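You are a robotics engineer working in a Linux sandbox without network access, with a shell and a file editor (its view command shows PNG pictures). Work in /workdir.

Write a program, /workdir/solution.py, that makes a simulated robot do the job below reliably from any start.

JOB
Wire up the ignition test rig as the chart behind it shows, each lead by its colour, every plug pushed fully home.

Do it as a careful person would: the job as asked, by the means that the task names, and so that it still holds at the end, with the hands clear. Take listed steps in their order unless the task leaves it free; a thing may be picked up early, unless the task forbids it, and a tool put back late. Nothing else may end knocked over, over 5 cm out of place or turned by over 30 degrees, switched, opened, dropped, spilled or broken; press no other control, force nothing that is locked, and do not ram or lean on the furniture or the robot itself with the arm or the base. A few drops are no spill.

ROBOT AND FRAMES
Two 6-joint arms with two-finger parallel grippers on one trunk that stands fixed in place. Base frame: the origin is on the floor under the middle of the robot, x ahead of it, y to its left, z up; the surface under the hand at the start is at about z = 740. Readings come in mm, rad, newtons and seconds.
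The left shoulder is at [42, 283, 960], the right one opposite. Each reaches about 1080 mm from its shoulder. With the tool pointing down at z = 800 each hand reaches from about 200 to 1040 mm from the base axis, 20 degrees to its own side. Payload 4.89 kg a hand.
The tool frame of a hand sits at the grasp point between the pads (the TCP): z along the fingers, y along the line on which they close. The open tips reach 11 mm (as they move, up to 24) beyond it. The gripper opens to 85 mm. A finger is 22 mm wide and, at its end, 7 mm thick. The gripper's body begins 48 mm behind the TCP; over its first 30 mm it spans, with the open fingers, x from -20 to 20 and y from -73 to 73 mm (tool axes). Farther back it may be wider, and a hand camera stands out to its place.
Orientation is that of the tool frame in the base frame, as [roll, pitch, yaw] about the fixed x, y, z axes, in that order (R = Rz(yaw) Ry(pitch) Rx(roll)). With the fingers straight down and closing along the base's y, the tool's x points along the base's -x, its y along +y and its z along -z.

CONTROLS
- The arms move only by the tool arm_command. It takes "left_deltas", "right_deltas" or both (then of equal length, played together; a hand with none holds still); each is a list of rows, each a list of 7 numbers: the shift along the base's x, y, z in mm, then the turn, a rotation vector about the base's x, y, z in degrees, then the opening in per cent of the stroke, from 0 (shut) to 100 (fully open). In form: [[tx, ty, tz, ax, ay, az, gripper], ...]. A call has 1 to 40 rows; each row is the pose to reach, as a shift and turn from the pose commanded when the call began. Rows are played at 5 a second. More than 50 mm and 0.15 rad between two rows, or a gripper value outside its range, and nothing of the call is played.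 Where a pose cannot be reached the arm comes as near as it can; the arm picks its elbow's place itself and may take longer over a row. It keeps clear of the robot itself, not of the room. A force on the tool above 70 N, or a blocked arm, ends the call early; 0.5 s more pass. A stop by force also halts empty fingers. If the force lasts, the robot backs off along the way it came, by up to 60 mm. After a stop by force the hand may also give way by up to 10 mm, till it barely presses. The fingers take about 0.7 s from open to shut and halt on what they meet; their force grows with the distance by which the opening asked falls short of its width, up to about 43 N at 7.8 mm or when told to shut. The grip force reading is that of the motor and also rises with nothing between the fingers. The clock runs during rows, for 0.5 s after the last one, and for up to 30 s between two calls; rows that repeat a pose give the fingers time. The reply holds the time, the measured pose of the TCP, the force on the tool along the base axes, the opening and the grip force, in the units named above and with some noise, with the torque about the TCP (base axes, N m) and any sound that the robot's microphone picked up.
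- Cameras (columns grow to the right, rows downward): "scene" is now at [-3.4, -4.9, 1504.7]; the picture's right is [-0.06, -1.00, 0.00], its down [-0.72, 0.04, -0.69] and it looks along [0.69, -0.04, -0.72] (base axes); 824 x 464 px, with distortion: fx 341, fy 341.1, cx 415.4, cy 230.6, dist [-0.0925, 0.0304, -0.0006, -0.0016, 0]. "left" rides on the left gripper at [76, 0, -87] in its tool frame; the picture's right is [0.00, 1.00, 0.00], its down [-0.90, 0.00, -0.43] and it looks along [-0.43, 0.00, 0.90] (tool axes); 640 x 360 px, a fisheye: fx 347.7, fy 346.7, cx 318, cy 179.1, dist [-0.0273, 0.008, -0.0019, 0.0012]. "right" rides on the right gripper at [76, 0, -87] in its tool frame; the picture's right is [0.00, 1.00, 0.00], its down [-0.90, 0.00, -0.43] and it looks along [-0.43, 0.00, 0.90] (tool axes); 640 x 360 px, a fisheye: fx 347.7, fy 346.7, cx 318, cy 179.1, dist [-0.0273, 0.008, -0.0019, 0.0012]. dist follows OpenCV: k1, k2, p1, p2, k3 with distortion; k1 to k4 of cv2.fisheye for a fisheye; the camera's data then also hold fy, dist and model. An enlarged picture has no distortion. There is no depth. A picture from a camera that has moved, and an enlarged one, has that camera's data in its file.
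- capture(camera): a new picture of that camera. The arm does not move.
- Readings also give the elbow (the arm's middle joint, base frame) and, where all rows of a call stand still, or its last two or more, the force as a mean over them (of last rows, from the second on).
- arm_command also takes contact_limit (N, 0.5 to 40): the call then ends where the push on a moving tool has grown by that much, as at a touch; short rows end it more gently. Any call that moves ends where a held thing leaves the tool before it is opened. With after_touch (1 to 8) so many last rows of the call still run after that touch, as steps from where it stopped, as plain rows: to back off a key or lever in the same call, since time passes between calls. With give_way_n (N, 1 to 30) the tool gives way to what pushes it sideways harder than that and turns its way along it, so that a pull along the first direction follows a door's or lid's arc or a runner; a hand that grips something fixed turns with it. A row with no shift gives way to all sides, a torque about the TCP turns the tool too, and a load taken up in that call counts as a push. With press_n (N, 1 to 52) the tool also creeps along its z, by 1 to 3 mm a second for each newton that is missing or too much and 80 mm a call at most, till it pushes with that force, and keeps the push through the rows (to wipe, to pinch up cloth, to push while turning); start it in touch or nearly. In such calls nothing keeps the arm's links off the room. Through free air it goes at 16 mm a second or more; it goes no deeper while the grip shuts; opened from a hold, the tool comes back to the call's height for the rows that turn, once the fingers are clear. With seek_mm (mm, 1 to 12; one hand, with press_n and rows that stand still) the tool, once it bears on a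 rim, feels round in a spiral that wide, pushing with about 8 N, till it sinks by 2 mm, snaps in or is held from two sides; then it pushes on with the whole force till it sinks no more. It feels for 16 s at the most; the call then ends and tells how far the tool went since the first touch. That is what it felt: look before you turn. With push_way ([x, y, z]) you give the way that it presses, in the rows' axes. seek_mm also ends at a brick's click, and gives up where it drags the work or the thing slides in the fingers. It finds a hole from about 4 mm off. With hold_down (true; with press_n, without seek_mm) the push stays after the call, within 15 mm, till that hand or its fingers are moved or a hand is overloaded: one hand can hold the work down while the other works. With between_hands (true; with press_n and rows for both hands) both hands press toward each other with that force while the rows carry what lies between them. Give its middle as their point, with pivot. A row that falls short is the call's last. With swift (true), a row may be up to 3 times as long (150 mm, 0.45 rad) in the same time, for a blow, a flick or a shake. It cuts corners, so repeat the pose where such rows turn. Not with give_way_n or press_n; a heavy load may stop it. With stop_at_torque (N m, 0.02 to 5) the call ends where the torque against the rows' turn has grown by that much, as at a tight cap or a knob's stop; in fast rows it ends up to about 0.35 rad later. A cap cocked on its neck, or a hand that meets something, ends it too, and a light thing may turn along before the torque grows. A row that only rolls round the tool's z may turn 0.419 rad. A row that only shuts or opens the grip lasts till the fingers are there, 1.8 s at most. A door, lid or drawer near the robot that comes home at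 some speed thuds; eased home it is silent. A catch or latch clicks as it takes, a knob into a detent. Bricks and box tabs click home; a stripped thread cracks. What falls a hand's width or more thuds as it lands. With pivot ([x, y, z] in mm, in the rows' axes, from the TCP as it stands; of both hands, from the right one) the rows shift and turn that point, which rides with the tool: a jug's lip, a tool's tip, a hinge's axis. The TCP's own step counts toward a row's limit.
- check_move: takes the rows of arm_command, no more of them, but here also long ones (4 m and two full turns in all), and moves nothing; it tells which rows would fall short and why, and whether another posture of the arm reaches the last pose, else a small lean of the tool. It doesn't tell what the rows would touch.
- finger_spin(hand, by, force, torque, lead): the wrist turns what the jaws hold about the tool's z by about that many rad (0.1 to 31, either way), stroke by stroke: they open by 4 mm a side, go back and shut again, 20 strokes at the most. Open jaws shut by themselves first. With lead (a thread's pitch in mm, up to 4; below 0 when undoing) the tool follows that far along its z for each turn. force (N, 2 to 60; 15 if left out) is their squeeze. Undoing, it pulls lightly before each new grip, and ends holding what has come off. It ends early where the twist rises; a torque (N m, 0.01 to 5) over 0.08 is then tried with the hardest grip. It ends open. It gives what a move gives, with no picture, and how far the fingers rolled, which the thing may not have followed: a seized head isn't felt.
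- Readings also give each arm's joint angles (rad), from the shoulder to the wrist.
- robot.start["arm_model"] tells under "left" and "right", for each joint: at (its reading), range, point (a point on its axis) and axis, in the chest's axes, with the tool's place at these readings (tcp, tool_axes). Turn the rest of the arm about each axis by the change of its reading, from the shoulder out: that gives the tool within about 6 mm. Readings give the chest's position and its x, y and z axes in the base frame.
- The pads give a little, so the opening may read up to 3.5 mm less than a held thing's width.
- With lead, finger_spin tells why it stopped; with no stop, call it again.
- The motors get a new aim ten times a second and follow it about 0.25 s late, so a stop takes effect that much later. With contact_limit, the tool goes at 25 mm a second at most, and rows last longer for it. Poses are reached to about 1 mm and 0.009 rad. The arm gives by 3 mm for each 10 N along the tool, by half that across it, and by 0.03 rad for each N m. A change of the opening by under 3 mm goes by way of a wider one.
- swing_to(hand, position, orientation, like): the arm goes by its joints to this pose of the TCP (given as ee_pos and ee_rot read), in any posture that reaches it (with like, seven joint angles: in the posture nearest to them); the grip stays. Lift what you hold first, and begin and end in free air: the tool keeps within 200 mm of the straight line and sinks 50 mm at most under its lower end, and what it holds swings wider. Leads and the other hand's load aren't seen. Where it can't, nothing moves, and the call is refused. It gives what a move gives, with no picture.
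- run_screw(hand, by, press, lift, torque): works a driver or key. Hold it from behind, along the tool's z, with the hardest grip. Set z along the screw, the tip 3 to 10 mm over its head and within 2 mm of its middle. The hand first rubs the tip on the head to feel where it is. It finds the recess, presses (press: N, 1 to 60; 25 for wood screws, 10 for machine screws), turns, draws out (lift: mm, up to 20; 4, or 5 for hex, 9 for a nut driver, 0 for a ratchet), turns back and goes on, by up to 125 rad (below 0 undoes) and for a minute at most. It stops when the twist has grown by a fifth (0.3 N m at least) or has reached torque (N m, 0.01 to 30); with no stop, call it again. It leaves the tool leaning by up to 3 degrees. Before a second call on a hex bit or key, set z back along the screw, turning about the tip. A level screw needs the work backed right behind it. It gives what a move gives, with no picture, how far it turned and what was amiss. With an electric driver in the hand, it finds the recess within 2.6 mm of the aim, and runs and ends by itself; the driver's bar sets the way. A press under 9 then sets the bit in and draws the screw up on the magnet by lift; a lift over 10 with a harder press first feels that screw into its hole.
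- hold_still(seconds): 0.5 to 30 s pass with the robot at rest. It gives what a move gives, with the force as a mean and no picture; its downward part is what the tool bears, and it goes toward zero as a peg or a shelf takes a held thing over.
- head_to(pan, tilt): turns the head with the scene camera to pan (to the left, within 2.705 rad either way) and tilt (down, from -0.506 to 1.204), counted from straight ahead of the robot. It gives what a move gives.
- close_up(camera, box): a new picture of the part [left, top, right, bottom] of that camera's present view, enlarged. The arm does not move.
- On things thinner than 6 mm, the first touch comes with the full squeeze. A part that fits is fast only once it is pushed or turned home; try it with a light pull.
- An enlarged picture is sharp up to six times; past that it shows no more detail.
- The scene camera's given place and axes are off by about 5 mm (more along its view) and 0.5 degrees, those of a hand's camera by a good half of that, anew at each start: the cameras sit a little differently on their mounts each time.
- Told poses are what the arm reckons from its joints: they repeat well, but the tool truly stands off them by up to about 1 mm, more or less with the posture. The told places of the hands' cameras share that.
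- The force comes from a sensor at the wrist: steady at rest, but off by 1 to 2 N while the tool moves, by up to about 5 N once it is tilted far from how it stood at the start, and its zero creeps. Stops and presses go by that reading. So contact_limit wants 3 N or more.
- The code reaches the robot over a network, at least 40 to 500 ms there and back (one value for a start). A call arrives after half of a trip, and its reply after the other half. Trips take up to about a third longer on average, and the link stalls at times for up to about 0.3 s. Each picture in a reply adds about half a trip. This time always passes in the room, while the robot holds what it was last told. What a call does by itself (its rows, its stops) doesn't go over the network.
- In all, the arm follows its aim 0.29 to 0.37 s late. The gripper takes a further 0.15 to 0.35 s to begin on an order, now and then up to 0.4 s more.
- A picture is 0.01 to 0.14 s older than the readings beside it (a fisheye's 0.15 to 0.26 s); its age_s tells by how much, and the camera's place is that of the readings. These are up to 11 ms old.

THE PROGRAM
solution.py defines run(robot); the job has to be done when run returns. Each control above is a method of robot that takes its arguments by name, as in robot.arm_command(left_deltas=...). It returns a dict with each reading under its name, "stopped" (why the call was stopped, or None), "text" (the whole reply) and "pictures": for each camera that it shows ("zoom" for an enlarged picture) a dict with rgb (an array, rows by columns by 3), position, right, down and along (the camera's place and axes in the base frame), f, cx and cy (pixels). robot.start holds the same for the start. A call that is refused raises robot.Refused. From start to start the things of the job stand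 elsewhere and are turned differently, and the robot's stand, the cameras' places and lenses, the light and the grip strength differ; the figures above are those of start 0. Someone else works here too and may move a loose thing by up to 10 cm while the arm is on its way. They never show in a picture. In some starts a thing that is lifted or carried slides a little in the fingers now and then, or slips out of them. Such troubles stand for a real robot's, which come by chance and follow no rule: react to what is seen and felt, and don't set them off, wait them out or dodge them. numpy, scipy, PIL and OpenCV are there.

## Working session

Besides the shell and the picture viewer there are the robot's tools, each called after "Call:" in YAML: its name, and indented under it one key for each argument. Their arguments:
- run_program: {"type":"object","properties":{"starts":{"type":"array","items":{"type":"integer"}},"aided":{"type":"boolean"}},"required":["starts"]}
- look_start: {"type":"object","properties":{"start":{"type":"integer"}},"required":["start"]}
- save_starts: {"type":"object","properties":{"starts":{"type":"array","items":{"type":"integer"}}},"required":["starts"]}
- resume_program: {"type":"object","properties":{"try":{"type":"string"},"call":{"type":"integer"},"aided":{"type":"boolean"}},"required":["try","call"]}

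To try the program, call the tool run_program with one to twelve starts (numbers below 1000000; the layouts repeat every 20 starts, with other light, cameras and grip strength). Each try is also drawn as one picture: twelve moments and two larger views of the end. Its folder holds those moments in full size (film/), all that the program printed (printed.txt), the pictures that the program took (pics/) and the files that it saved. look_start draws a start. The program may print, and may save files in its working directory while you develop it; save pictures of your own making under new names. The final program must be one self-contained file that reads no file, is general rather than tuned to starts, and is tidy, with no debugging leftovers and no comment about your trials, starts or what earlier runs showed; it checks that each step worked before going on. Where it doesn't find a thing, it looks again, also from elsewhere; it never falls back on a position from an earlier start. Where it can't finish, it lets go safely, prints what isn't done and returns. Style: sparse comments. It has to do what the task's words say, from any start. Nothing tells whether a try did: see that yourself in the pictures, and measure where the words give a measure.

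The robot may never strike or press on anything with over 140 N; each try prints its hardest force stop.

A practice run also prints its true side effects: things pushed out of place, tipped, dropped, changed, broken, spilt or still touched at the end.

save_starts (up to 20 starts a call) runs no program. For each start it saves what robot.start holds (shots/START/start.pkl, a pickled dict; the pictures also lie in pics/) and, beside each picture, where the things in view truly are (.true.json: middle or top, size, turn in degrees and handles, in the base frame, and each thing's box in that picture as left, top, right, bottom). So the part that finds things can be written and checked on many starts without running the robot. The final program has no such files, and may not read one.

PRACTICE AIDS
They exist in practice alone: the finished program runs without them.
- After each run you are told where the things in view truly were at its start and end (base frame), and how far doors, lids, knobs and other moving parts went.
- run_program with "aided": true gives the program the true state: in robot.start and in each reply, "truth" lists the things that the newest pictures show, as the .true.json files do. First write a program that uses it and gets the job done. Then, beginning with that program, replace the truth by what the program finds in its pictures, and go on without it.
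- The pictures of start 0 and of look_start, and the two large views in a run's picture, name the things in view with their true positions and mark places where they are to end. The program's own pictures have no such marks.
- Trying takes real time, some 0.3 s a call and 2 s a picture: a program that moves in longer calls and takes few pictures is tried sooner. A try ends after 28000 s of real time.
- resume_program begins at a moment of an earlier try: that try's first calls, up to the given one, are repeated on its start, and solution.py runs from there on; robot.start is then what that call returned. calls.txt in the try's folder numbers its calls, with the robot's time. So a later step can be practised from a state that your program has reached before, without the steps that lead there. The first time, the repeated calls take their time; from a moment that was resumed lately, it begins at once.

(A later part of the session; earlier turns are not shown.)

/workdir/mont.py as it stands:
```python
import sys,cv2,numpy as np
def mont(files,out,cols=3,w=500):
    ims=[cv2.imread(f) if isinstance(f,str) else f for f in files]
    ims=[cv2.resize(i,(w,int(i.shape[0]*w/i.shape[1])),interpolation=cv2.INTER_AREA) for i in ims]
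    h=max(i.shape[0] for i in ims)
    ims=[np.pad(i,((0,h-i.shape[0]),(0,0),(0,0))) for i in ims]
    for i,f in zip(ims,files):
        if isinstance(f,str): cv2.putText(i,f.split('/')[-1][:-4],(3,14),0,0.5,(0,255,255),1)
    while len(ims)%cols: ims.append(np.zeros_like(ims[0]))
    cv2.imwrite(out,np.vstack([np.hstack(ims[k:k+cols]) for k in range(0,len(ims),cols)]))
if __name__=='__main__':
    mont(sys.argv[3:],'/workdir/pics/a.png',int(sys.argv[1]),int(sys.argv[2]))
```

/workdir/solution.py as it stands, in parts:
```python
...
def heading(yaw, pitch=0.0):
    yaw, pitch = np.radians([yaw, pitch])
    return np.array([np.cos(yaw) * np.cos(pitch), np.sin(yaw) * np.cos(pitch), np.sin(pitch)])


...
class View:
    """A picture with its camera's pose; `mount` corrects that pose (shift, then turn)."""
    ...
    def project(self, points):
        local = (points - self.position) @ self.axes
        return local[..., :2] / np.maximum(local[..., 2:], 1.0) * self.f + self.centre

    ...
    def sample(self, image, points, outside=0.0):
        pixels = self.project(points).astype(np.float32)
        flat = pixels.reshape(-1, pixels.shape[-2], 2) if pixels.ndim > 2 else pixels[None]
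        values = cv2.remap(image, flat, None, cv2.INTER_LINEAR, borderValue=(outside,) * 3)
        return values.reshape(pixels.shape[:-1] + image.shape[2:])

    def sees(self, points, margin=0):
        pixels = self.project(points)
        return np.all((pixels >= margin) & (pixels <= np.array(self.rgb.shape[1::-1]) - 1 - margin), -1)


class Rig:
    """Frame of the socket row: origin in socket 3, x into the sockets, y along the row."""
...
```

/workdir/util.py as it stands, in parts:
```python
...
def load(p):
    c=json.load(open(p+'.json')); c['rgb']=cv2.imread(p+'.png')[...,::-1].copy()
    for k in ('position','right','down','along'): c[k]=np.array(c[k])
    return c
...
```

Call:
run_program:
  starts: [1,3,4,6,9,13,18,19]

```text
start 1: the program ran to its end; ended at 49 s after 40 calls; force stops 0; side effects: none; picture: runs/005_start1/film.png
truly, at the start (base frame, mm): red lead middle [543.0, 205.0, 744.0]; red plug middle [671.0, 230.0, 746.0], turned -88.0 degrees; red plug middle [647.0, 173.0, 746.0], turned -89.0 degrees; blue lead middle [594.0, 397.0, 743.0]; blue plug middle [711.0, 418.0, 746.0], turned -93.0 degrees; blue plug middle [708.0, 363.0, 746.0], turned -93.0 degrees; green lead middle [536.0, 121.0, 745.0]; green plug middle [659.0, 138.0, 746.0], turned -93.0 degrees; green plug middle [643.0, 78.0, 746.0], turned -97.0 degrees; yellow lead middle [590.0, -141.0, 743.0]; yellow plug middle [709.0, -154.0, 746.0], turned -110.0 degrees; yellow plug middle [690.0, -207.0, 746.0], turned -110.0 degrees; white lead middle [574.0, 31.0, 743.0]; white plug middle [692.0, 14.0, 746.0], turned -111.0 degrees; white plug middle [671.0, -39.0, 746.0], turned -114.0 degrees; black grommet middle [575.0, 493.0, 760.0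], turned 90.0 degrees
truly, at the end (base frame, mm): red lead middle [543.0, 205.0, 744.0]; red plug middle [671.0, 230.0, 746.0], turned -88.0 degrees; red plug middle [647.0, 173.0, 746.0], turned -89.0 degrees; blue lead middle [594.0, 397.0, 743.0]; blue plug middle [711.0, 418.0, 746.0], turned -93.0 degrees; blue plug middle [708.0, 363.0, 746.0], turned -93.0 degrees; green lead middle [536.0, 121.0, 745.0]; green plug middle [659.0, 138.0, 746.0], turned -93.0 degrees; green plug middle [643.0, 78.0, 746.0], turned -97.0 degrees; yellow lead middle [590.0, -141.0, 743.0]; yellow plug middle [709.0, -154.0, 746.0], turned -110.0 degrees; yellow plug middle [690.0, -207.0, 746.0], turned -110.0 degrees; white lead middle [574.0, 31.0, 743.0]; white plug middle [692.0, 14.0, 746.0], turned -111.0 degrees; white plug middle [671.0, -39.0, 746.0], turned -114.0 degrees; black grommet middle [575.0, 493.0, 760.0], turned 90.0 degrees
scene rig [764.6 105.2 786.5] 0.1421167743839078
hand rig [763.8 104.  786.2] 0.21889307979509454
calib 5 29 [-1.06, -2.59, -2.28, 0.05, 0.18, -0.05, 760.55, 104.35, 785.33, 0.16, -0.13] 0.12
hand rig [756.5 103.3 783.1] 0.06478366793044188
calib 5 24 [0.27, 2.66, 1.7, -0.02, 0.17, 0.15, 759.51, 104.91, 784.18, -0.09, 0.05] 0.04

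start 3: the program ran to its end; ended at 55 s after 40 calls; force stops 0; side effects: none; picture: runs/005_start3/film.png
truly, at the start (base frame, mm): red lead middle [674.0, 207.0, 744.0]; red plug middle [796.0, 263.0, 746.0], turned -78.0 degrees; red plug middle [774.0, 203.0, 746.0], turned -73.0 degrees; blue lead middle [680.0, 402.0, 743.0]; blue plug middle [794.0, 365.0, 746.0], turned -123.0 degrees; blue plug middle [763.0, 318.0, 746.0], turned -123.0 degrees; green lead middle [679.0, 110.0, 744.0]; green plug middle [799.0, 117.0, 746.0], turned -99.0 degrees; green plug middle [787.0, 63.0, 746.0], turned -102.0 degrees; yellow lead middle [601.0, -113.0, 743.0]; yellow plug middle [719.0, -85.0, 746.0], turned -85.0 degrees; yellow plug middle [715.0, -139.0, 746.0], turned -94.0 degrees; white lead middle [671.0, -7.0, 743.0]; white plug middle [777.0, 21.0, 746.0], turned -88.0 degrees; white plug middle [796.0, -29.0, 746.0], turned -92.0 degrees; coil bracket middle [685.0, -320.0, 755.0], turned -86.0 degrees
truly, at the end (base frame, mm): red lead middle [674.0, 207.0, 744.0]; red plug middle [796.0, 263.0, 746.0], turned -78.0 degrees; red plug middle [774.0, 203.0, 746.0], turned -73.0 degrees; blue lead middle [680.0, 402.0, 743.0]; blue plug middle [794.0, 365.0, 746.0], turned -123.0 degrees; blue plug middle [763.0, 318.0, 746.0], turned -123.0 degrees; green lead middle [679.0, 110.0, 744.0]; green plug middle [799.0, 117.0, 746.0], turned -99.0 degrees; green plug middle [787.0, 63.0, 746.0], turned -102.0 degrees; yellow lead middle [601.0, -113.0, 743.0]; yellow plug middle [719.0, -85.0, 746.0], turned -85.0 degrees; yellow plug middle [715.0, -139.0, 746.0], turned -94.0 degrees; white lead middle [671.0, -7.0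, 743.0]; white plug middle [777.0, 21.0, 746.0], turned -88.0 degrees; white plug middle [796.0, -29.0, 746.0], turned -92.0 degrees; black grommet middle [675.0, 493.0, 760.0], turned 90.0 degrees
scene rig [854.   99.8 782. ] -0.40569450610946944
hand rig [856.2 100.8 785.4] 0.2053714884666249
calib 5 30 [2.84, -0.11, 2.37, -0.34, 0.1, 0.23, 859.74, 104.51, 784.93, -0.13, 0.02] 0.16
hand rig [856.6 101.1 784.1] 0.36775023069627366
calib 5 24 [3.46, 1.06, 2.45, -0.14, 0.19, 0.13, 859.53, 105.94, 784.3, 0.2, -0.02] 0.11

start 4: the program ran to its end; ended at 64 s after 40 calls; force stops 0; side effects: none; picture: runs/005_start4/film.png
truly, at the start (base frame, mm): red lead middle [566.0, 94.0, 743.0]; red plug middle [662.0, 164.0, 746.0], turned -68.0 degrees; red plug middle [683.0, 112.0, 746.0], turned -68.0 degrees; blue lead middle [600.0, 247.0, 743.0]; blue plug middle [718.0, 263.0, 746.0], turned -96.0 degrees; blue plug middle [712.0, 207.0, 746.0], turned -96.0 degrees; green lead middle [565.0, -20.0, 743.0]; green plug middle [670.0, 35.0, 746.0], turned -76.0 degrees; green plug middle [684.0, -19.0, 746.0], turned -76.0 degrees; yellow lead middle [489.0, -208.0, 743.0]; yellow plug middle [607.0, -192.0, 746.0], turned -96.0 degrees; yellow plug middle [601.0, -248.0, 746.0], turned -96.0 degrees; white lead middle [581.0, -144.0, 743.0]; white plug middle [696.0, -129.0, 746.0], turned -89.0 degrees; white plug middle [697.0, -185.0, 746.0], turned -89.0 degrees; copper lighting coil middle [677.0, 445.0, 762.0], turned -93.0 degrees
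truly, at the end (base frame, mm): red lead middle [566.0, 94.0, 743.0]; red plug middle [662.0, 164.0, 746.0], turned -68.0 degrees; red plug middle [683.0, 112.0, 746.0], turned -68.0 degrees; blue lead middle [600.0, 247.0, 743.0]; blue plug middle [718.0, 263.0, 746.0], turned -96.0 degrees; blue plug middle [712.0, 207.0, 746.0], turned -96.0 degrees; green lead middle [565.0, -20.0, 743.0]; green plug middle [670.0, 35.0, 746.0], turned -76.0 degrees; green plug middle [684.0, -19.0, 746.0], turned -76.0 degrees; yellow lead middle [489.0, -208.0, 743.0]; yellow plug middle [607.0, -192.0, 746.0], turned -96.0 degrees; yellow plug middle [601.0, -248.0, 746.0], turned -96.0 degrees; white lead middle [581.0, -144.0, 743.0]; white plug middle [696.0, -129.0, 746.0], turned -89.0 degrees; white plug middle [697.0, -185.0, 746.0], turned -89.0 degrees; black grommet middle [575.0, 393.0, 760.0], turned 90.0 degrees
scene rig [757.8  14.  782.7] 0.16273339783408858
hand rig [764.7   2.6 786.7] 0.4550748451484452
calib 5 29 [-1.04, -1.64, -2.49, 0.09, 0.4, 0.02, 762.09, 4.82, 786.1, 0.28, -0.12] 0.16
hand rig [760.3   1.3 781.3] -0.15456853168302587
calib 5 24 [1.94, 0.77, -2.78, -0.21, 0.23, -0.12, 759.81, 4.84, 784.84, 0.04, -0.0] 0.09

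start 6: the program ran to its end; ended at 49 s after 40 calls; force stops 0; side effects: none; picture: runs/005_start6/film.png
truly, at the start (base frame, mm): red lead middle [496.0, 56.0, 743.0]; red plug middle [604.0, 106.0, 746.0], turned -79.0 degrees; red plug middle [615.0, 51.0, 746.0], turned -79.0 degrees; blue lead middle [473.0, 233.0, 743.0]; blue plug middle [592.0, 229.0, 746.0], turned -105.0 degrees; blue plug middle [578.0, 176.0, 746.0], turned -105.0 degrees; green lead middle [510.0, -83.0, 743.0]; green plug middle [625.0, -52.0, 746.0], turned -89.0 degrees; green plug middle [627.0, -108.0, 746.0], turned -88.0 degrees; yellow lead middle [475.0, -257.0, 743.0]; yellow plug middle [593.0, -270.0, 746.0], turned -110.0 degrees; yellow plug middle [574.0, -323.0, 746.0], turned -110.0 degrees; white lead middle [549.0, -252.0, 748.0]; white plug middle [634.0, -169.0, 746.0], turned -59.0 degrees; white plug middle [663.0, -216.0, 746.0], turned -59.0 degrees; round magnet middle [600.0, -438.0, 754.0], turned 90.0 degrees
truly, at the end (base frame, mm): red lead middle [496.0, 56.0, 743.0]; red plug middle [604.0, 106.0, 746.0], turned -79.0 degrees; red plug middle [615.0, 51.0, 746.0], turned -79.0 degrees; blue lead middle [473.0, 233.0, 743.0]; blue plug middle [592.0, 229.0, 746.0], turned -105.0 degrees; blue plug middle [578.0, 176.0, 746.0], turned -105.0 degrees; green lead middle [510.0, -83.0, 743.0]; green plug middle [625.0, -52.0, 746.0], turned -89.0 degrees; green plug middle [627.0, -108.0, 746.0], turned -88.0 degrees; yellow lead middle [475.0, -257.0, 743.0]; yellow plug middle [593.0, -270.0, 746.0], turned -110.0 degrees; yellow plug middle [574.0, -323.0, 746.0], turned -110.0 degrees; white lead middle [549.0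, -252.0, 748.0]; white plug middle [634.0, -169.0, 746.0], turned -59.0 degrees; white plug middle [663.0, -216.0, 746.0], turned -59.0 degrees; white terminal block middle [525.0, 430.0, 760.0], turned 0.0 degrees
scene rig [708.1 -51.6 780.5] 0.1736719412486849
hand rig [708.3 -49.  784.4] 0.2211725352240137
calib 5 29 [1.2, 0.82, -0.65, -0.03, 0.29, 0.31, 708.79, -45.42, 785.16, -0.22, 0.05] 0.1
hand rig [711.2 -41.8 782.9] 0.2010402079088891
calib 5 25 [-3.92, -0.84, -3.02, 0.05, 0.07, -0.42, 707.99, -45.38, 783.96, 0.62, -0.21] 0.27

start 9: the program ran to its end; ended at 50 s after 40 calls; force stops 0; side effects: none; picture: runs/005_start9/film.png
truly, at the start (base frame, mm): red lead middle [509.0, 97.0, 743.0]; red plug middle [591.0, 184.0, 746.0], turned -56.0 degrees; red plug middle [621.0, 137.0, 746.0], turned -57.0 degrees; blue lead middle [537.0, 289.0, 743.0]; blue plug middle [642.0, 345.0, 746.0], turned -76.0 degrees; blue plug middle [656.0, 291.0, 746.0], turned -76.0 degrees; green lead middle [504.0, 5.0, 744.0]; green plug middle [591.0, 75.0, 747.0], turned -70.0 degrees; green plug middle [632.0, 21.0, 746.0], turned -72.0 degrees; yellow lead middle [449.0, -215.0, 743.0]; yellow plug middle [543.0, -143.0, 746.0], turned -66.0 degrees; yellow plug middle [566.0, -194.0, 746.0], turned -66.0 degrees; white lead middle [524.0, -114.0, 744.0]; white plug middle [640.0, -79.0, 746.0], turned -94.0 degrees; white plug middle [636.0, -135.0, 746.0], turned -94.0 degrees; brown oil seal middle [575.0, 447.0, 755.0], turned 90.0 degrees
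truly, at the end (base frame, mm): red lead middle [509.0, 97.0, 743.0]; red plug middle [591.0, 184.0, 746.0], turned -56.0 degrees; red plug middle [621.0, 137.0, 746.0], turned -57.0 degrees; blue lead middle [537.0, 289.0, 743.0]; blue plug middle [642.0, 345.0, 746.0], turned -76.0 degrees; blue plug middle [656.0, 291.0, 746.0], turned -76.0 degrees; green lead middle [504.0, 5.0, 744.0]; green plug middle [591.0, 75.0, 747.0], turned -70.0 degrees; green plug middle [632.0, 21.0, 746.0], turned -72.0 degrees; yellow lead middle [449.0, -215.0, 743.0]; yellow plug middle [543.0, -143.0, 746.0], turned -66.0 degrees; yellow plug middle [566.0, -194.0, 746.0], turned -66.0 degrees; white lead middle [524.0, -114.0, 744.0]; white plug middle [640.0, -79.0, 746.0], turned -94.0 degrees; white plug middle [636.0, -135.0, 746.0], turned -94.0 degrees; black grommet middle [525.0, 443.0, 760.0], turned 90.0 degrees
scene rig [708.1  55.3 780.3] -0.8465704343291804
hand rig [711.3  51.9 783.2] 0.12182527177621694
calib 5 29 [3.31, 1.35, -2.49, 0.06, 0.12, 0.09, 710.42, 56.21, 785.4, 0.02, 0.03] 0.15
hand rig [708.4  53.1 788.5] -0.2684215513121444
calib 5 24 [0.07, 3.03, 3.63, 0.51, 0.47, -0.5, 710.14, 56.5, 786.07, 0.24, -0.19] 0.22

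start 13: the program ran to its end; ended at 49 s after 40 calls; force stops 0; side effects: none; picture: runs/005_start13/film.png
truly, at the start (base frame, mm): red lead middle [549.0, 191.0, 747.0]; red plug middle [664.0, 155.0, 746.0], turned -123.0 degrees; red plug middle [634.0, 108.0, 746.0], turned -123.0 degrees; blue lead middle [458.0, 189.0, 743.0]; blue plug middle [567.0, 237.0, 746.0], turned -80.0 degrees; blue plug middle [577.0, 183.0, 746.0], turned -80.0 degrees; green lead middle [489.0, 34.0, 743.0]; green plug middle [607.0, 46.0, 746.0], turned -98.0 degrees; green plug middle [600.0, -9.0, 746.0], turned -98.0 degrees; yellow lead middle [460.0, -160.0, 743.0]; yellow plug middle [569.0, -207.0, 746.0], turned -127.0 degrees; yellow plug middle [535.0, -252.0, 746.0], turned -127.0 degrees; white lead middle [532.0, -78.0, 743.0]; white plug middle [648.0, -48.0, 746.0], turned -89.0 degrees; white plug middle [648.0, -104.0, 746.0], turned -89.0 degrees; wound bobbin middle [660.0, -420.0, 755.0], turned -90.0 degrees
truly, at the end (base frame, mm): red lead middle [549.0, 191.0, 747.0]; red plug middle [664.0, 155.0, 746.0], turned -123.0 degrees; red plug middle [634.0, 108.0, 746.0], turned -123.0 degrees; blue lead middle [458.0, 189.0, 743.0]; blue plug middle [567.0, 237.0, 746.0], turned -80.0 degrees; blue plug middle [577.0, 183.0, 746.0], turned -80.0 degrees; green lead middle [489.0, 34.0, 743.0]; green plug middle [607.0, 46.0, 746.0], turned -98.0 degrees; green plug middle [600.0, -9.0, 746.0], turned -98.0 degrees; yellow lead middle [460.0, -160.0, 743.0]; yellow plug middle [569.0, -207.0, 746.0], turned -127.0 degrees; yellow plug middle [535.0, -252.0, 746.0], turned -127.0 degrees; white lead middle [532.0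, -78.0, 743.0]; white plug middle [648.0, -48.0, 746.0], turned -89.0 degrees; white plug middle [648.0, -104.0, 746.0], turned -89.0 degrees; black grommet middle [525.0, 393.0, 760.0], turned 90.0 degrees
scene rig [712.2  13.5 781.2] 0.778603188552836
hand rig [713.    0.  783.6] -0.05572874427673469
calib 5 30 [1.07, -1.11, -2.96, 0.07, 0.32, -0.14, 709.99, 3.44, 784.53, 0.08, -0.04] 0.12
hand rig [707.1   7.5 789.4] 0.118142664569163
calib 5 25 [-1.32, -1.47, 4.72, -0.0, -0.23, -0.02, 709.8, 4.55, 784.74, 0.12, -0.04] 0.06

start 18: the program ran to its end; ended at 54 s after 40 calls; force stops 0; side effects: none; picture: runs/005_start18/film.png
truly, at the start (base frame, mm): red lead middle [538.0, 174.0, 743.0]; red plug middle [637.0, 241.0, 746.0], turned -69.0 degrees; red plug middle [656.0, 189.0, 746.0], turned -69.0 degrees; blue lead middle [600.0, 290.0, 743.0]; blue plug middle [715.0, 304.0, 746.0], turned -90.0 degrees; blue plug middle [715.0, 248.0, 746.0], turned -90.0 degrees; green lead middle [590.0, 176.0, 747.0]; green plug middle [700.0, 130.0, 746.0], turned -126.0 degrees; green plug middle [668.0, 85.0, 746.0], turned -126.0 degrees; yellow lead middle [546.0, -133.0, 744.0]; yellow plug middle [665.0, -125.0, 746.0], turned -99.0 degrees; yellow plug middle [656.0, -179.0, 746.0], turned -100.0 degrees; white lead middle [529.0, -57.0, 744.0]; white plug middle [620.0, 19.0, 746.0], turned -64.0 degrees; white plug middle [645.0, -32.0, 746.0], turned -64.0 degrees; coil bracket middle [585.0, -320.0, 755.0], turned -86.0 degrees
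truly, at the end (base frame, mm): red lead middle [538.0, 174.0, 743.0]; red plug middle [637.0, 241.0, 746.0], turned -69.0 degrees; red plug middle [656.0, 189.0, 746.0], turned -69.0 degrees; blue lead middle [600.0, 290.0, 743.0]; blue plug middle [715.0, 304.0, 746.0], turned -90.0 degrees; blue plug middle [715.0, 248.0, 746.0], turned -90.0 degrees; green lead middle [590.0, 176.0, 747.0]; green plug middle [700.0, 130.0, 746.0], turned -126.0 degrees; green plug middle [668.0, 85.0, 746.0], turned -126.0 degrees; yellow lead middle [546.0, -133.0, 744.0]; yellow plug middle [665.0, -125.0, 746.0], turned -99.0 degrees; yellow plug middle [656.0, -179.0, 746.0], turned -100.0 degrees; white lead middle [529.0, -57.0, 744.0]; white plug middle [620.0, 19.0, 746.0], turned -64.0 degrees; white plug middle [645.0, -32.0, 746.0], turned -64.0 degrees; black grommet middle [575.0, 493.0, 760.0], turned 90.0 degrees
scene rig [758.1 107.3 780.8] -0.867850844152656
hand rig [759.9 107.2 788.5] -0.051236032669265796
calib 5 30 [-3.74, -2.08, 0.96, 0.06, 0.19, 0.0, 759.05, 104.69, 785.89, 0.04, 0.08] 0.14
hand rig [754.6 102.5 789.1] 0.039754654973577885
calib 5 24 [0.46, 1.41, 6.46, 0.15, 0.15, 0.04, 759.59, 103.99, 784.98, 0.0, -0.0] 0.16

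start 19: the program ran to its end; ended at 53 s after 40 calls; force stops 0; side effects: none; picture: runs/005_start19/film.png
truly, at the start (base frame, mm): red lead middle [523.0, 168.0, 744.0]; red plug middle [637.0, 125.0, 747.0], turned -124.0 degrees; red plug middle [594.0, 70.0, 746.0], turned -132.0 degrees; blue lead middle [526.0, 184.0, 744.0]; blue plug middle [629.0, 237.0, 746.0], turned -81.0 degrees; blue plug middle [650.0, 177.0, 746.0], turned -77.0 degrees; green lead middle [538.0, -40.0, 745.0]; green plug middle [650.0, 3.0, 746.0], turned -85.0 degrees; green plug middle [654.0, -52.0, 746.0], turned -83.0 degrees; yellow lead middle [541.0, -305.0, 743.0]; yellow plug middle [643.0, -247.0, 746.0], turned -70.0 degrees; yellow plug middle [662.0, -300.0, 746.0], turned -70.0 degrees; white lead middle [544.0, -89.0, 743.0]; white plug middle [658.0, -123.0, 746.0], turned -119.0 degrees; white plug middle [631.0, -171.0, 746.0], turned -120.0 degrees; round magnet middle [600.0, -388.0, 754.0], turned 90.0 degrees
truly, at the end (base frame, mm): red lead middle [523.0, 168.0, 744.0]; red plug middle [637.0, 125.0, 747.0], turned -124.0 degrees; red plug middle [594.0, 70.0, 746.0], turned -132.0 degrees; blue lead middle [526.0, 184.0, 744.0]; blue plug middle [629.0, 237.0, 746.0], turned -81.0 degrees; blue plug middle [650.0, 177.0, 746.0], turned -77.0 degrees; green lead middle [538.0, -40.0, 745.0]; green plug middle [650.0, 3.0, 746.0], turned -85.0 degrees; green plug middle [654.0, -52.0, 746.0], turned -83.0 degrees; yellow lead middle [541.0, -305.0, 743.0]; yellow plug middle [643.0, -247.0, 746.0], turned -70.0 degrees; yellow plug middle [662.0, -300.0, 746.0], turned -70.0 degrees; white lead middle [544.0,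 -89.0, 743.0]; white plug middle [658.0, -123.0, 746.0], turned -119.0 degrees; white plug middle [631.0, -171.0, 746.0], turned -120.0 degrees; black grommet middle [525.0, 393.0, 760.0], turned 90.0 degrees
scene rig [709.8   7.6 791.8] 0.07524982264887115
hand rig [709.1   3.4 781.9] 0.3422013196837099
calib 5 28 [0.16, 0.19, -1.67, -0.26, 0.08, 0.42, 709.36, 4.48, 783.99, -0.14, 0.1] 0.12
hand rig [712.1   5.4 786. ] 0.08075476783935187
calib 5 25 [-3.61, -1.35, -0.32, 0.16, 0.21, 0.11, 710.18, 3.61, 784.63, -0.11, -0.04] 0.15
```

```bash
cd /workdir; ls runs; tail -n 20 runs/00[5-9]*/printed.txt runs/01*/printed.txt
```

```text
002_start0
003_start0
004_start0
005_start1
005_start13
005_start18
005_start19
005_start3
005_start4
005_start6
005_start9
==> runs/005_start1/printed.txt <==
scene rig [764.6 105.2 786.5] 0.1421167743839078
hand rig [763.8 104.  786.2] 0.21889307979509454
calib 5 29 [-1.06, -2.59, -2.28, 0.05, 0.18, -0.05, 760.55, 104.35, 785.33, 0.16, -0.13] 0.12
hand rig [756.5 103.3 783.1] 0.06478366793044188
calib 5 24 [0.27, 2.66, 1.7, -0.02, 0.17, 0.15, 759.51, 104.91, 784.18, -0.09, 0.05] 0.04

==> runs/005_start13/printed.txt <==
scene rig [712.2  13.5 781.2] 0.778603188552836
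hand rig [713.    0.  783.6] -0.05572874427673469
calib 5 30 [1.07, -1.11, -2.96, 0.07, 0.32, -0.14, 709.99, 3.44, 784.53, 0.08, -0.04] 0.12
hand rig [707.1   7.5 789.4] 0.118142664569163
calib 5 25 [-1.32, -1.47, 4.72, -0.0, -0.23, -0.02, 709.8, 4.55, 784.74, 0.12, -0.04] 0.06

==> runs/005_start18/printed.txt <==
scene rig [758.1 107.3 780.8] -0.867850844152656
hand rig [759.9 107.2 788.5] -0.051236032669265796
calib 5 30 [-3.74, -2.08, 0.96, 0.06, 0.19, 0.0, 759.05, 104.69, 785.89, 0.04, 0.08] 0.14
hand rig [754.6 102.5 789.1] 0.039754654973577885
calib 5 24 [0.46, 1.41, 6.46, 0.15, 0.15, 0.04, 759.59, 103.99, 784.98, 0.0, -0.0] 0.16

==> runs/005_start19/printed.txt <==
scene rig [709.8   7.6 791.8] 0.07524982264887115
hand rig [709.1   3.4 781.9] 0.3422013196837099
calib 5 28 [0.16, 0.19, -1.67, -0.26, 0.08, 0.42, 709.36, 4.48, 783.99, -0.14, 0.1] 0.12
hand rig [712.1   5.4 786. ] 0.08075476783935187
calib 5 25 [-3.61, -1.35, -0.32, 0.16, 0.21, 0.11, 710.18, 3.61, 784.63, -0.11, -0.04] 0.15

==> runs/005_start3/printed.txt <==
scene rig [854.   99.8 782. ] -0.40569450610946944
hand rig [856.2 100.8 785.4] 0.2053714884666249
calib 5 30 [2.84, -0.11, 2.37, -0.34, 0.1, 0.23, 859.74, 104.51, 784.93, -0.13, 0.02] 0.16
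hand rig [856.6 101.1 784.1] 0.36775023069627366
calib 5 24 [3.46, 1.06, 2.45, -0.14, 0.19, 0.13, 859.53, 105.94, 784.3, 0.2, -0.02] 0.11

==> runs/005_start4/printed.txt <==
scene rig [757.8  14.  782.7] 0.16273339783408858
hand rig [764.7   2.6 786.7] 0.4550748451484452
calib 5 29 [-1.04, -1.64, -2.49, 0.09, 0.4, 0.02, 762.09, 4.82, 786.1, 0.28, -0.12] 0.16
hand rig [760.3   1.3 781.3] -0.15456853168302587
calib 5 24 [1.94, 0.77, -2.78, -0.21, 0.23, -0.12, 759.81, 4.84, 784.84, 0.04, -0.0] 0.09

==> runs/005_start6/printed.txt <==
scene rig [708.1 -51.6 780.5] 0.1736719412486849
hand rig [708.3 -49.  784.4] 0.2211725352240137
calib 5 29 [1.2, 0.82, -0.65, -0.03, 0.29, 0.31, 708.79, -45.42, 785.16, -0.22, 0.05] 0.1
hand rig [711.2 -41.8 782.9] 0.2010402079088891
calib 5 25 [-3.92, -0.84, -3.02, 0.05, 0.07, -0.42, 707.99, -45.38, 783.96, 0.62, -0.21] 0.27

==> runs/005_start9/printed.txt <==
scene rig [708.1  55.3 780.3] -0.8465704343291804
hand rig [711.3  51.9 783.2] 0.12182527177621694
calib 5 29 [3.31, 1.35, -2.49, 0.06, 0.12, 0.09, 710.42, 56.21, 785.4, 0.02, 0.03] 0.15
hand rig [708.4  53.1 788.5] -0.2684215513121444
calib 5 24 [0.07, 3.03, 3.63, 0.51, 0.47, -0.5, 710.14, 56.5, 786.07, 0.24, -0.19] 0.22tail: cannot open 'runs/01*/printed.txt' for reading: No such file or directory
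```

```bash
cd /workdir; ls runs/005_start1/pics | grep png | tr '\n' ' '; python3 - <<'E'
import glob
from mont import mont
f=[]
for s in (1,4,6,9,13,18):
    z=sorted(glob.glob(f'runs/005_start{s}/pics/*zoom.png'))
    f+=[z[7],z[8],z[15],z[17]]
mont(f,'pics/a.png',6,330)
f=[sorted(glob.glob(f'runs/005_start{s}/pics/*zoom.png'))[1] for s in (1,3,4,6,9,13,18,19)]
mont(f,'pics/b.png',4,420)
E
```

```text
000_left.png 000_right.png 000_scene.png 004_scene.png 005_zoom.png 006_zoom.png 008_zoom.png 011_zoom.png 013_zoom.png 015_zoom.png 018_zoom.png 020_zoom.png 023_zoom.png 025_zoom.png 029_zoom.png 031_zoom.png 033_zoom.png 036_zoom.png 038_zoom.png 041_zoom.png 043_zoom.png 045_zoom.png 
```

View /workdir/pics/a.png

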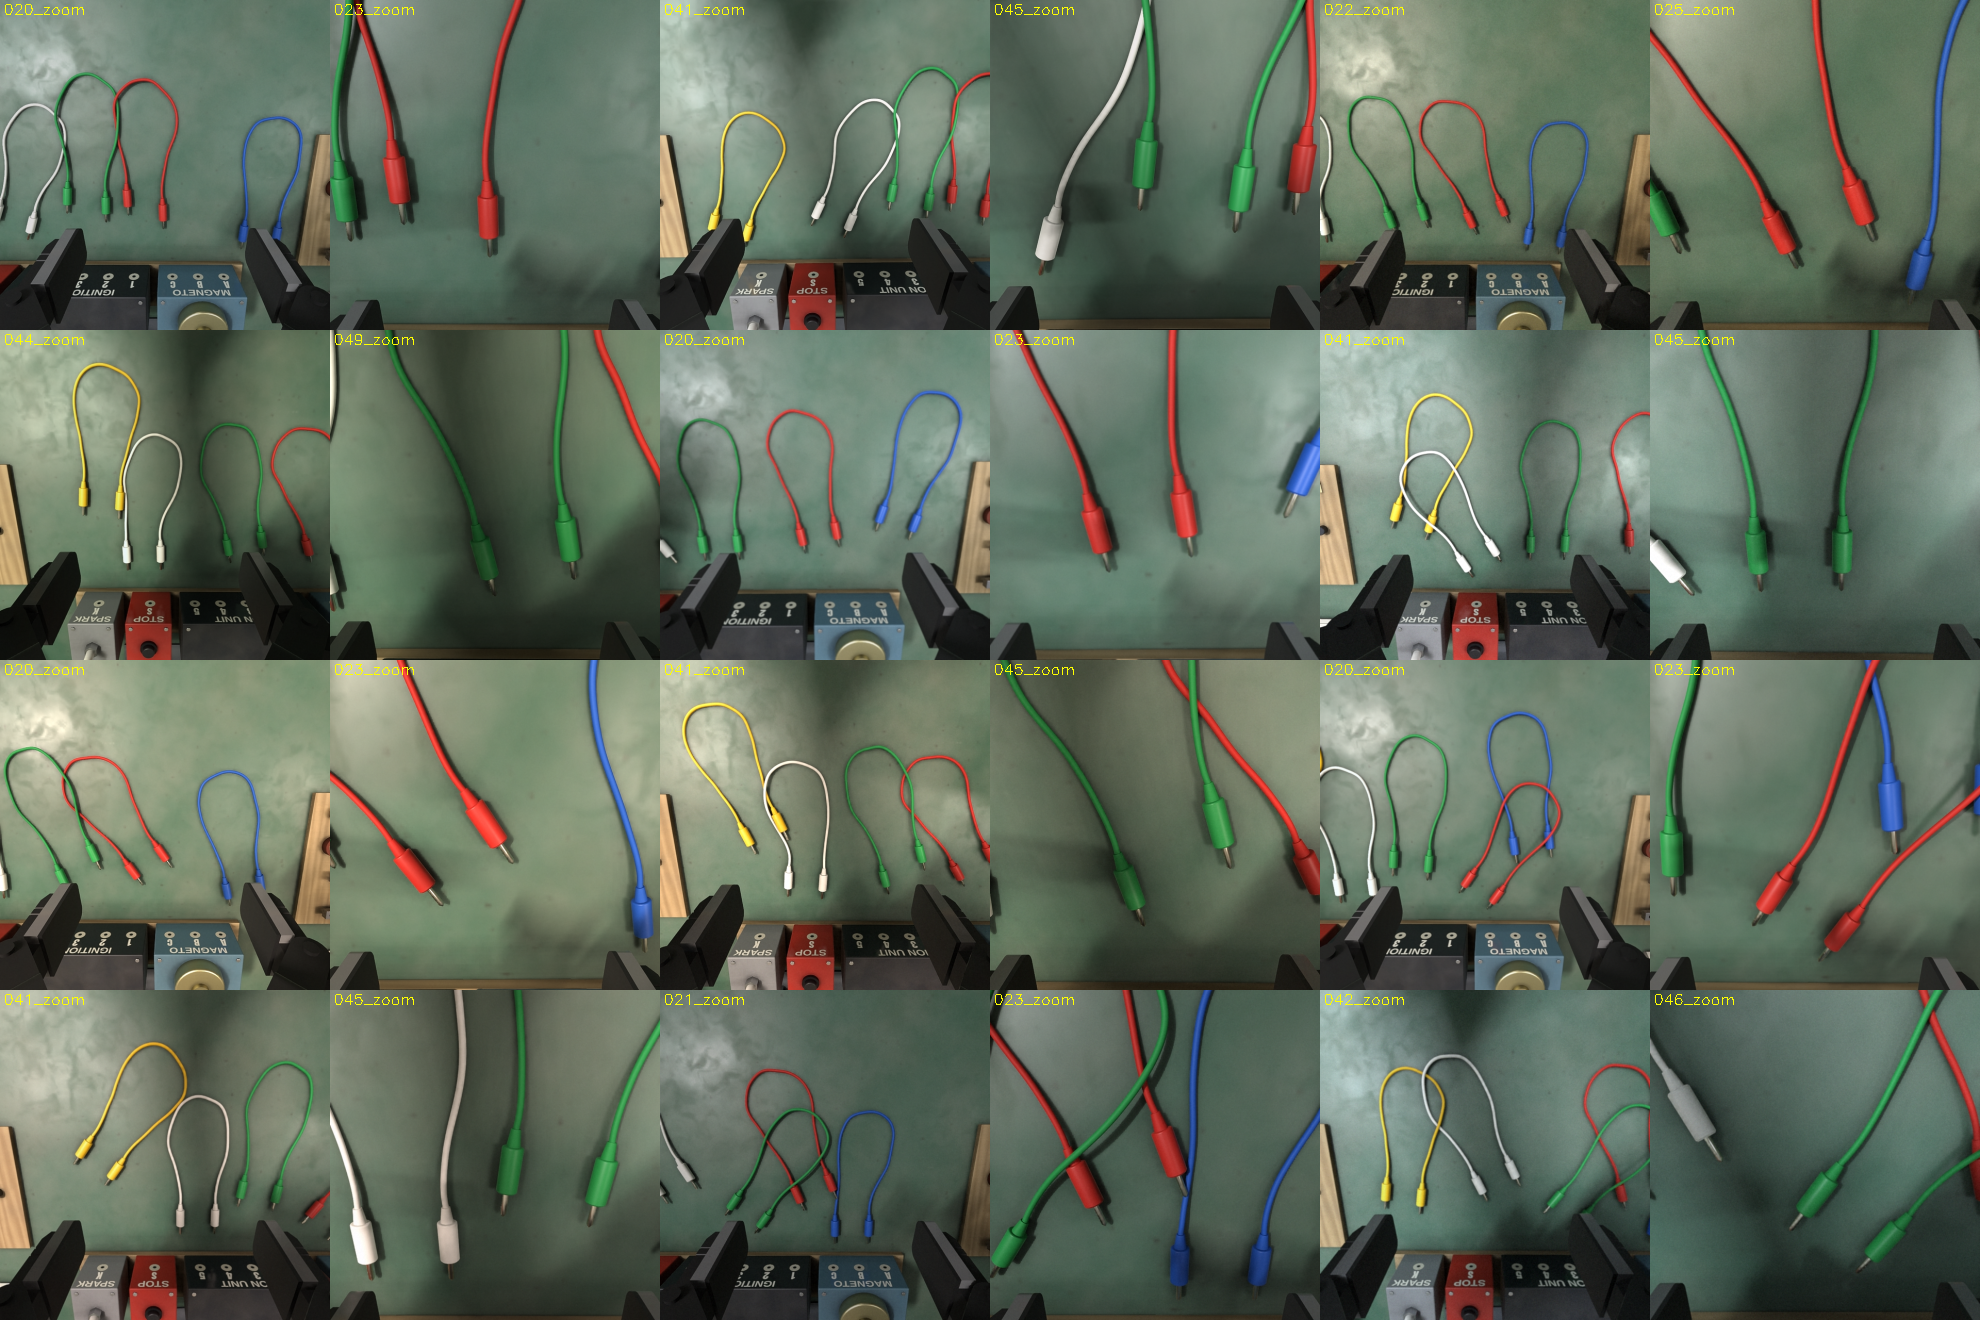

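View /workdir/pics/b.png

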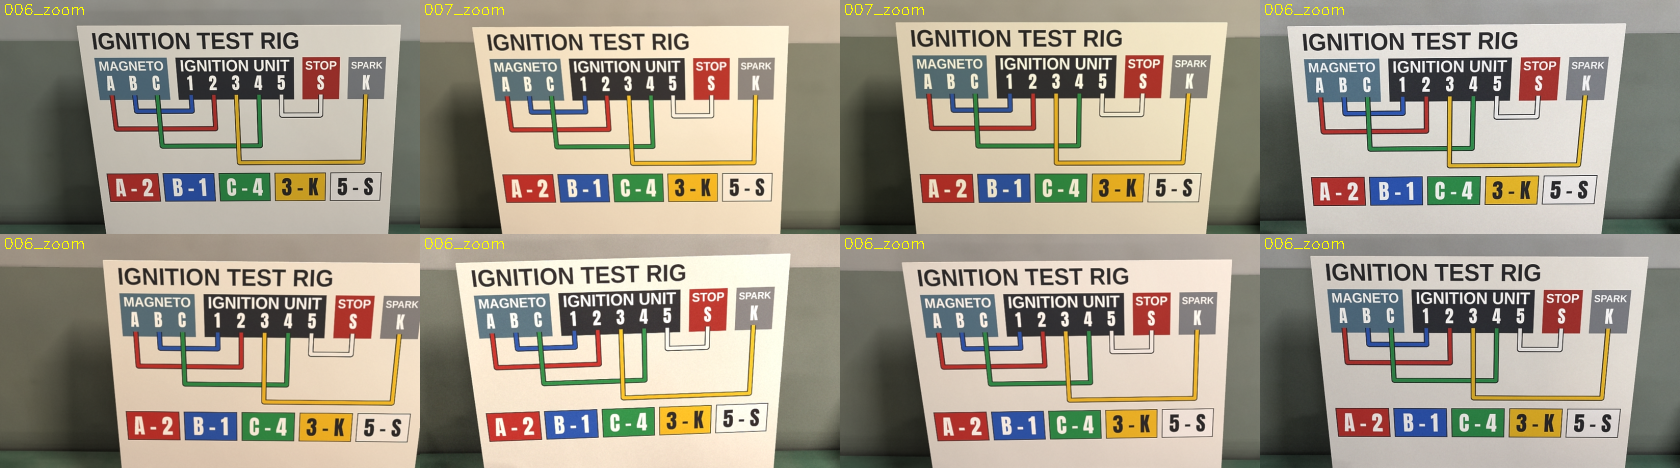

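```bash
cd /workdir; cat > t2.py <<'E'
import glob,json,re,numpy as np,cv2
from solution import *
from util import load
def dataset():
    for s in (1,3,4,6,9,13,18,19):
        z=sorted(glob.glob(f'runs/005_start{s}/pics/*zoom.png'))
        cal=[eval(l[l.index('['):l.index(']')+1]) for l in open(f'runs/005_start{s}/printed.txt') if l.startswith('calib')]
        T={}
        for cam in ('scene','left','right'):
            for t in json.load(open(f'shots/{s}/pics/000_{cam}.true.json'))['things']:
                if 'plug' in t['name']: T[tuple(t['centre'])]=(t['name'].split()[0],np.array(t['centre']),t['yaw']+90)
        for k,idx in enumerate(((7,8,9),(15,16,17))):
            yield s,k,[View(load(z[i][:-4]),np.array(cal[k][:6])) for i in idx],Rig(cal[k][6:9],*cal[k][9:]),list(T.values())
if __name__=='__main__':
    st={}
    for s,k,vs,rig,T in dataset():
        for v in vs:
            im=cv2.GaussianBlur(v.rgb.astype('f4'),(0,0),1)+4
            L=np.log(im); c=np.dstack([L[...,0]-L[...,1],L[...,2]-L[...,1],L[...,1]])
            med=np.median(c[:420].reshape(-1,3),0)
            st.setdefault('med',[]).append(med)
            for n,p,yaw in T:
                P=np.array([p+heading(yaw)*t+heading(yaw+90)*u for t in (-10,-5,0,5) for u in (-4,-2,0,2,4)])
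                if v.sees(P,10).all() and v.project(P)[:,1].max()<430:
                    st.setdefault(n,[]).extend(v.sample(c,P)-med)
            st.setdefault('table',[]).extend((c[:100:5,::5].reshape(-1,3)-med) if v is vs[0] else [])
    for n,a in st.items(): print(n,len(a),np.percentile(a,[0.2,2,10,50,90,98,99.8],axis=0).T.round(2).tolist())
E
python3 t2.py
```

```text
med 48 [[-0.21, -0.2, -0.19, -0.14, -0.06, -0.04, -0.03], [-0.25, -0.24, -0.22, -0.14, -0.1, -0.09, -0.09], [4.57, 4.58, 4.64, 4.83, 5.01, 5.05, 5.07]]
red 620 [[0.92, 1.02, 1.11, 1.31, 1.45, 1.54, 1.6], [-0.12, -0.06, -0.03, 0.02, 0.06, 0.08, 0.1], [-1.61, -1.46, -1.25, -0.74, -0.49, -0.24, -0.14]]
green 680 [[-1.05, -1.0, -0.94, -0.78, -0.64, -0.55, -0.44], [-0.6, -0.58, -0.55, -0.47, -0.4, -0.35, -0.28], [-0.72, -0.57, -0.26, 0.14, 0.32, 0.44, 0.54]]
table 40960 [[-0.12, -0.1, -0.07, -0.01, 0.07, 0.1, 0.15], [-0.43, -0.05, -0.03, -0.0, 0.06, 0.07, 0.09], [-0.9, -0.69, -0.31, -0.01, 0.31, 0.42, 0.48]]
white 180 [[0.1, 0.1, 0.14, 0.16, 0.18, 0.19, 0.19], [0.01, 0.03, 0.06, 0.08, 0.11, 0.18, 0.19], [-0.11, -0.07, 0.05, 0.46, 0.78, 0.86, 0.87]]
blue 160 [[-0.51, -0.49, -0.42, -0.3, -0.12, 0.94, 1.19], [0.28, 0.49, 0.64, 0.74, 0.8, 0.83, 0.84], [-0.7, -0.63, -0.55, -0.21, -0.06, 0.16, 0.24]]
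yellow 340 [[0.03, 0.04, 0.09, 0.23, 0.38, 0.39, 0.4], [-1.64, -1.55, -1.43, -0.96, -0.59, -0.1, 0.1], [-0.11, -0.08, 0.17, 0.51, 0.67, 0.84, 0.86]]
```

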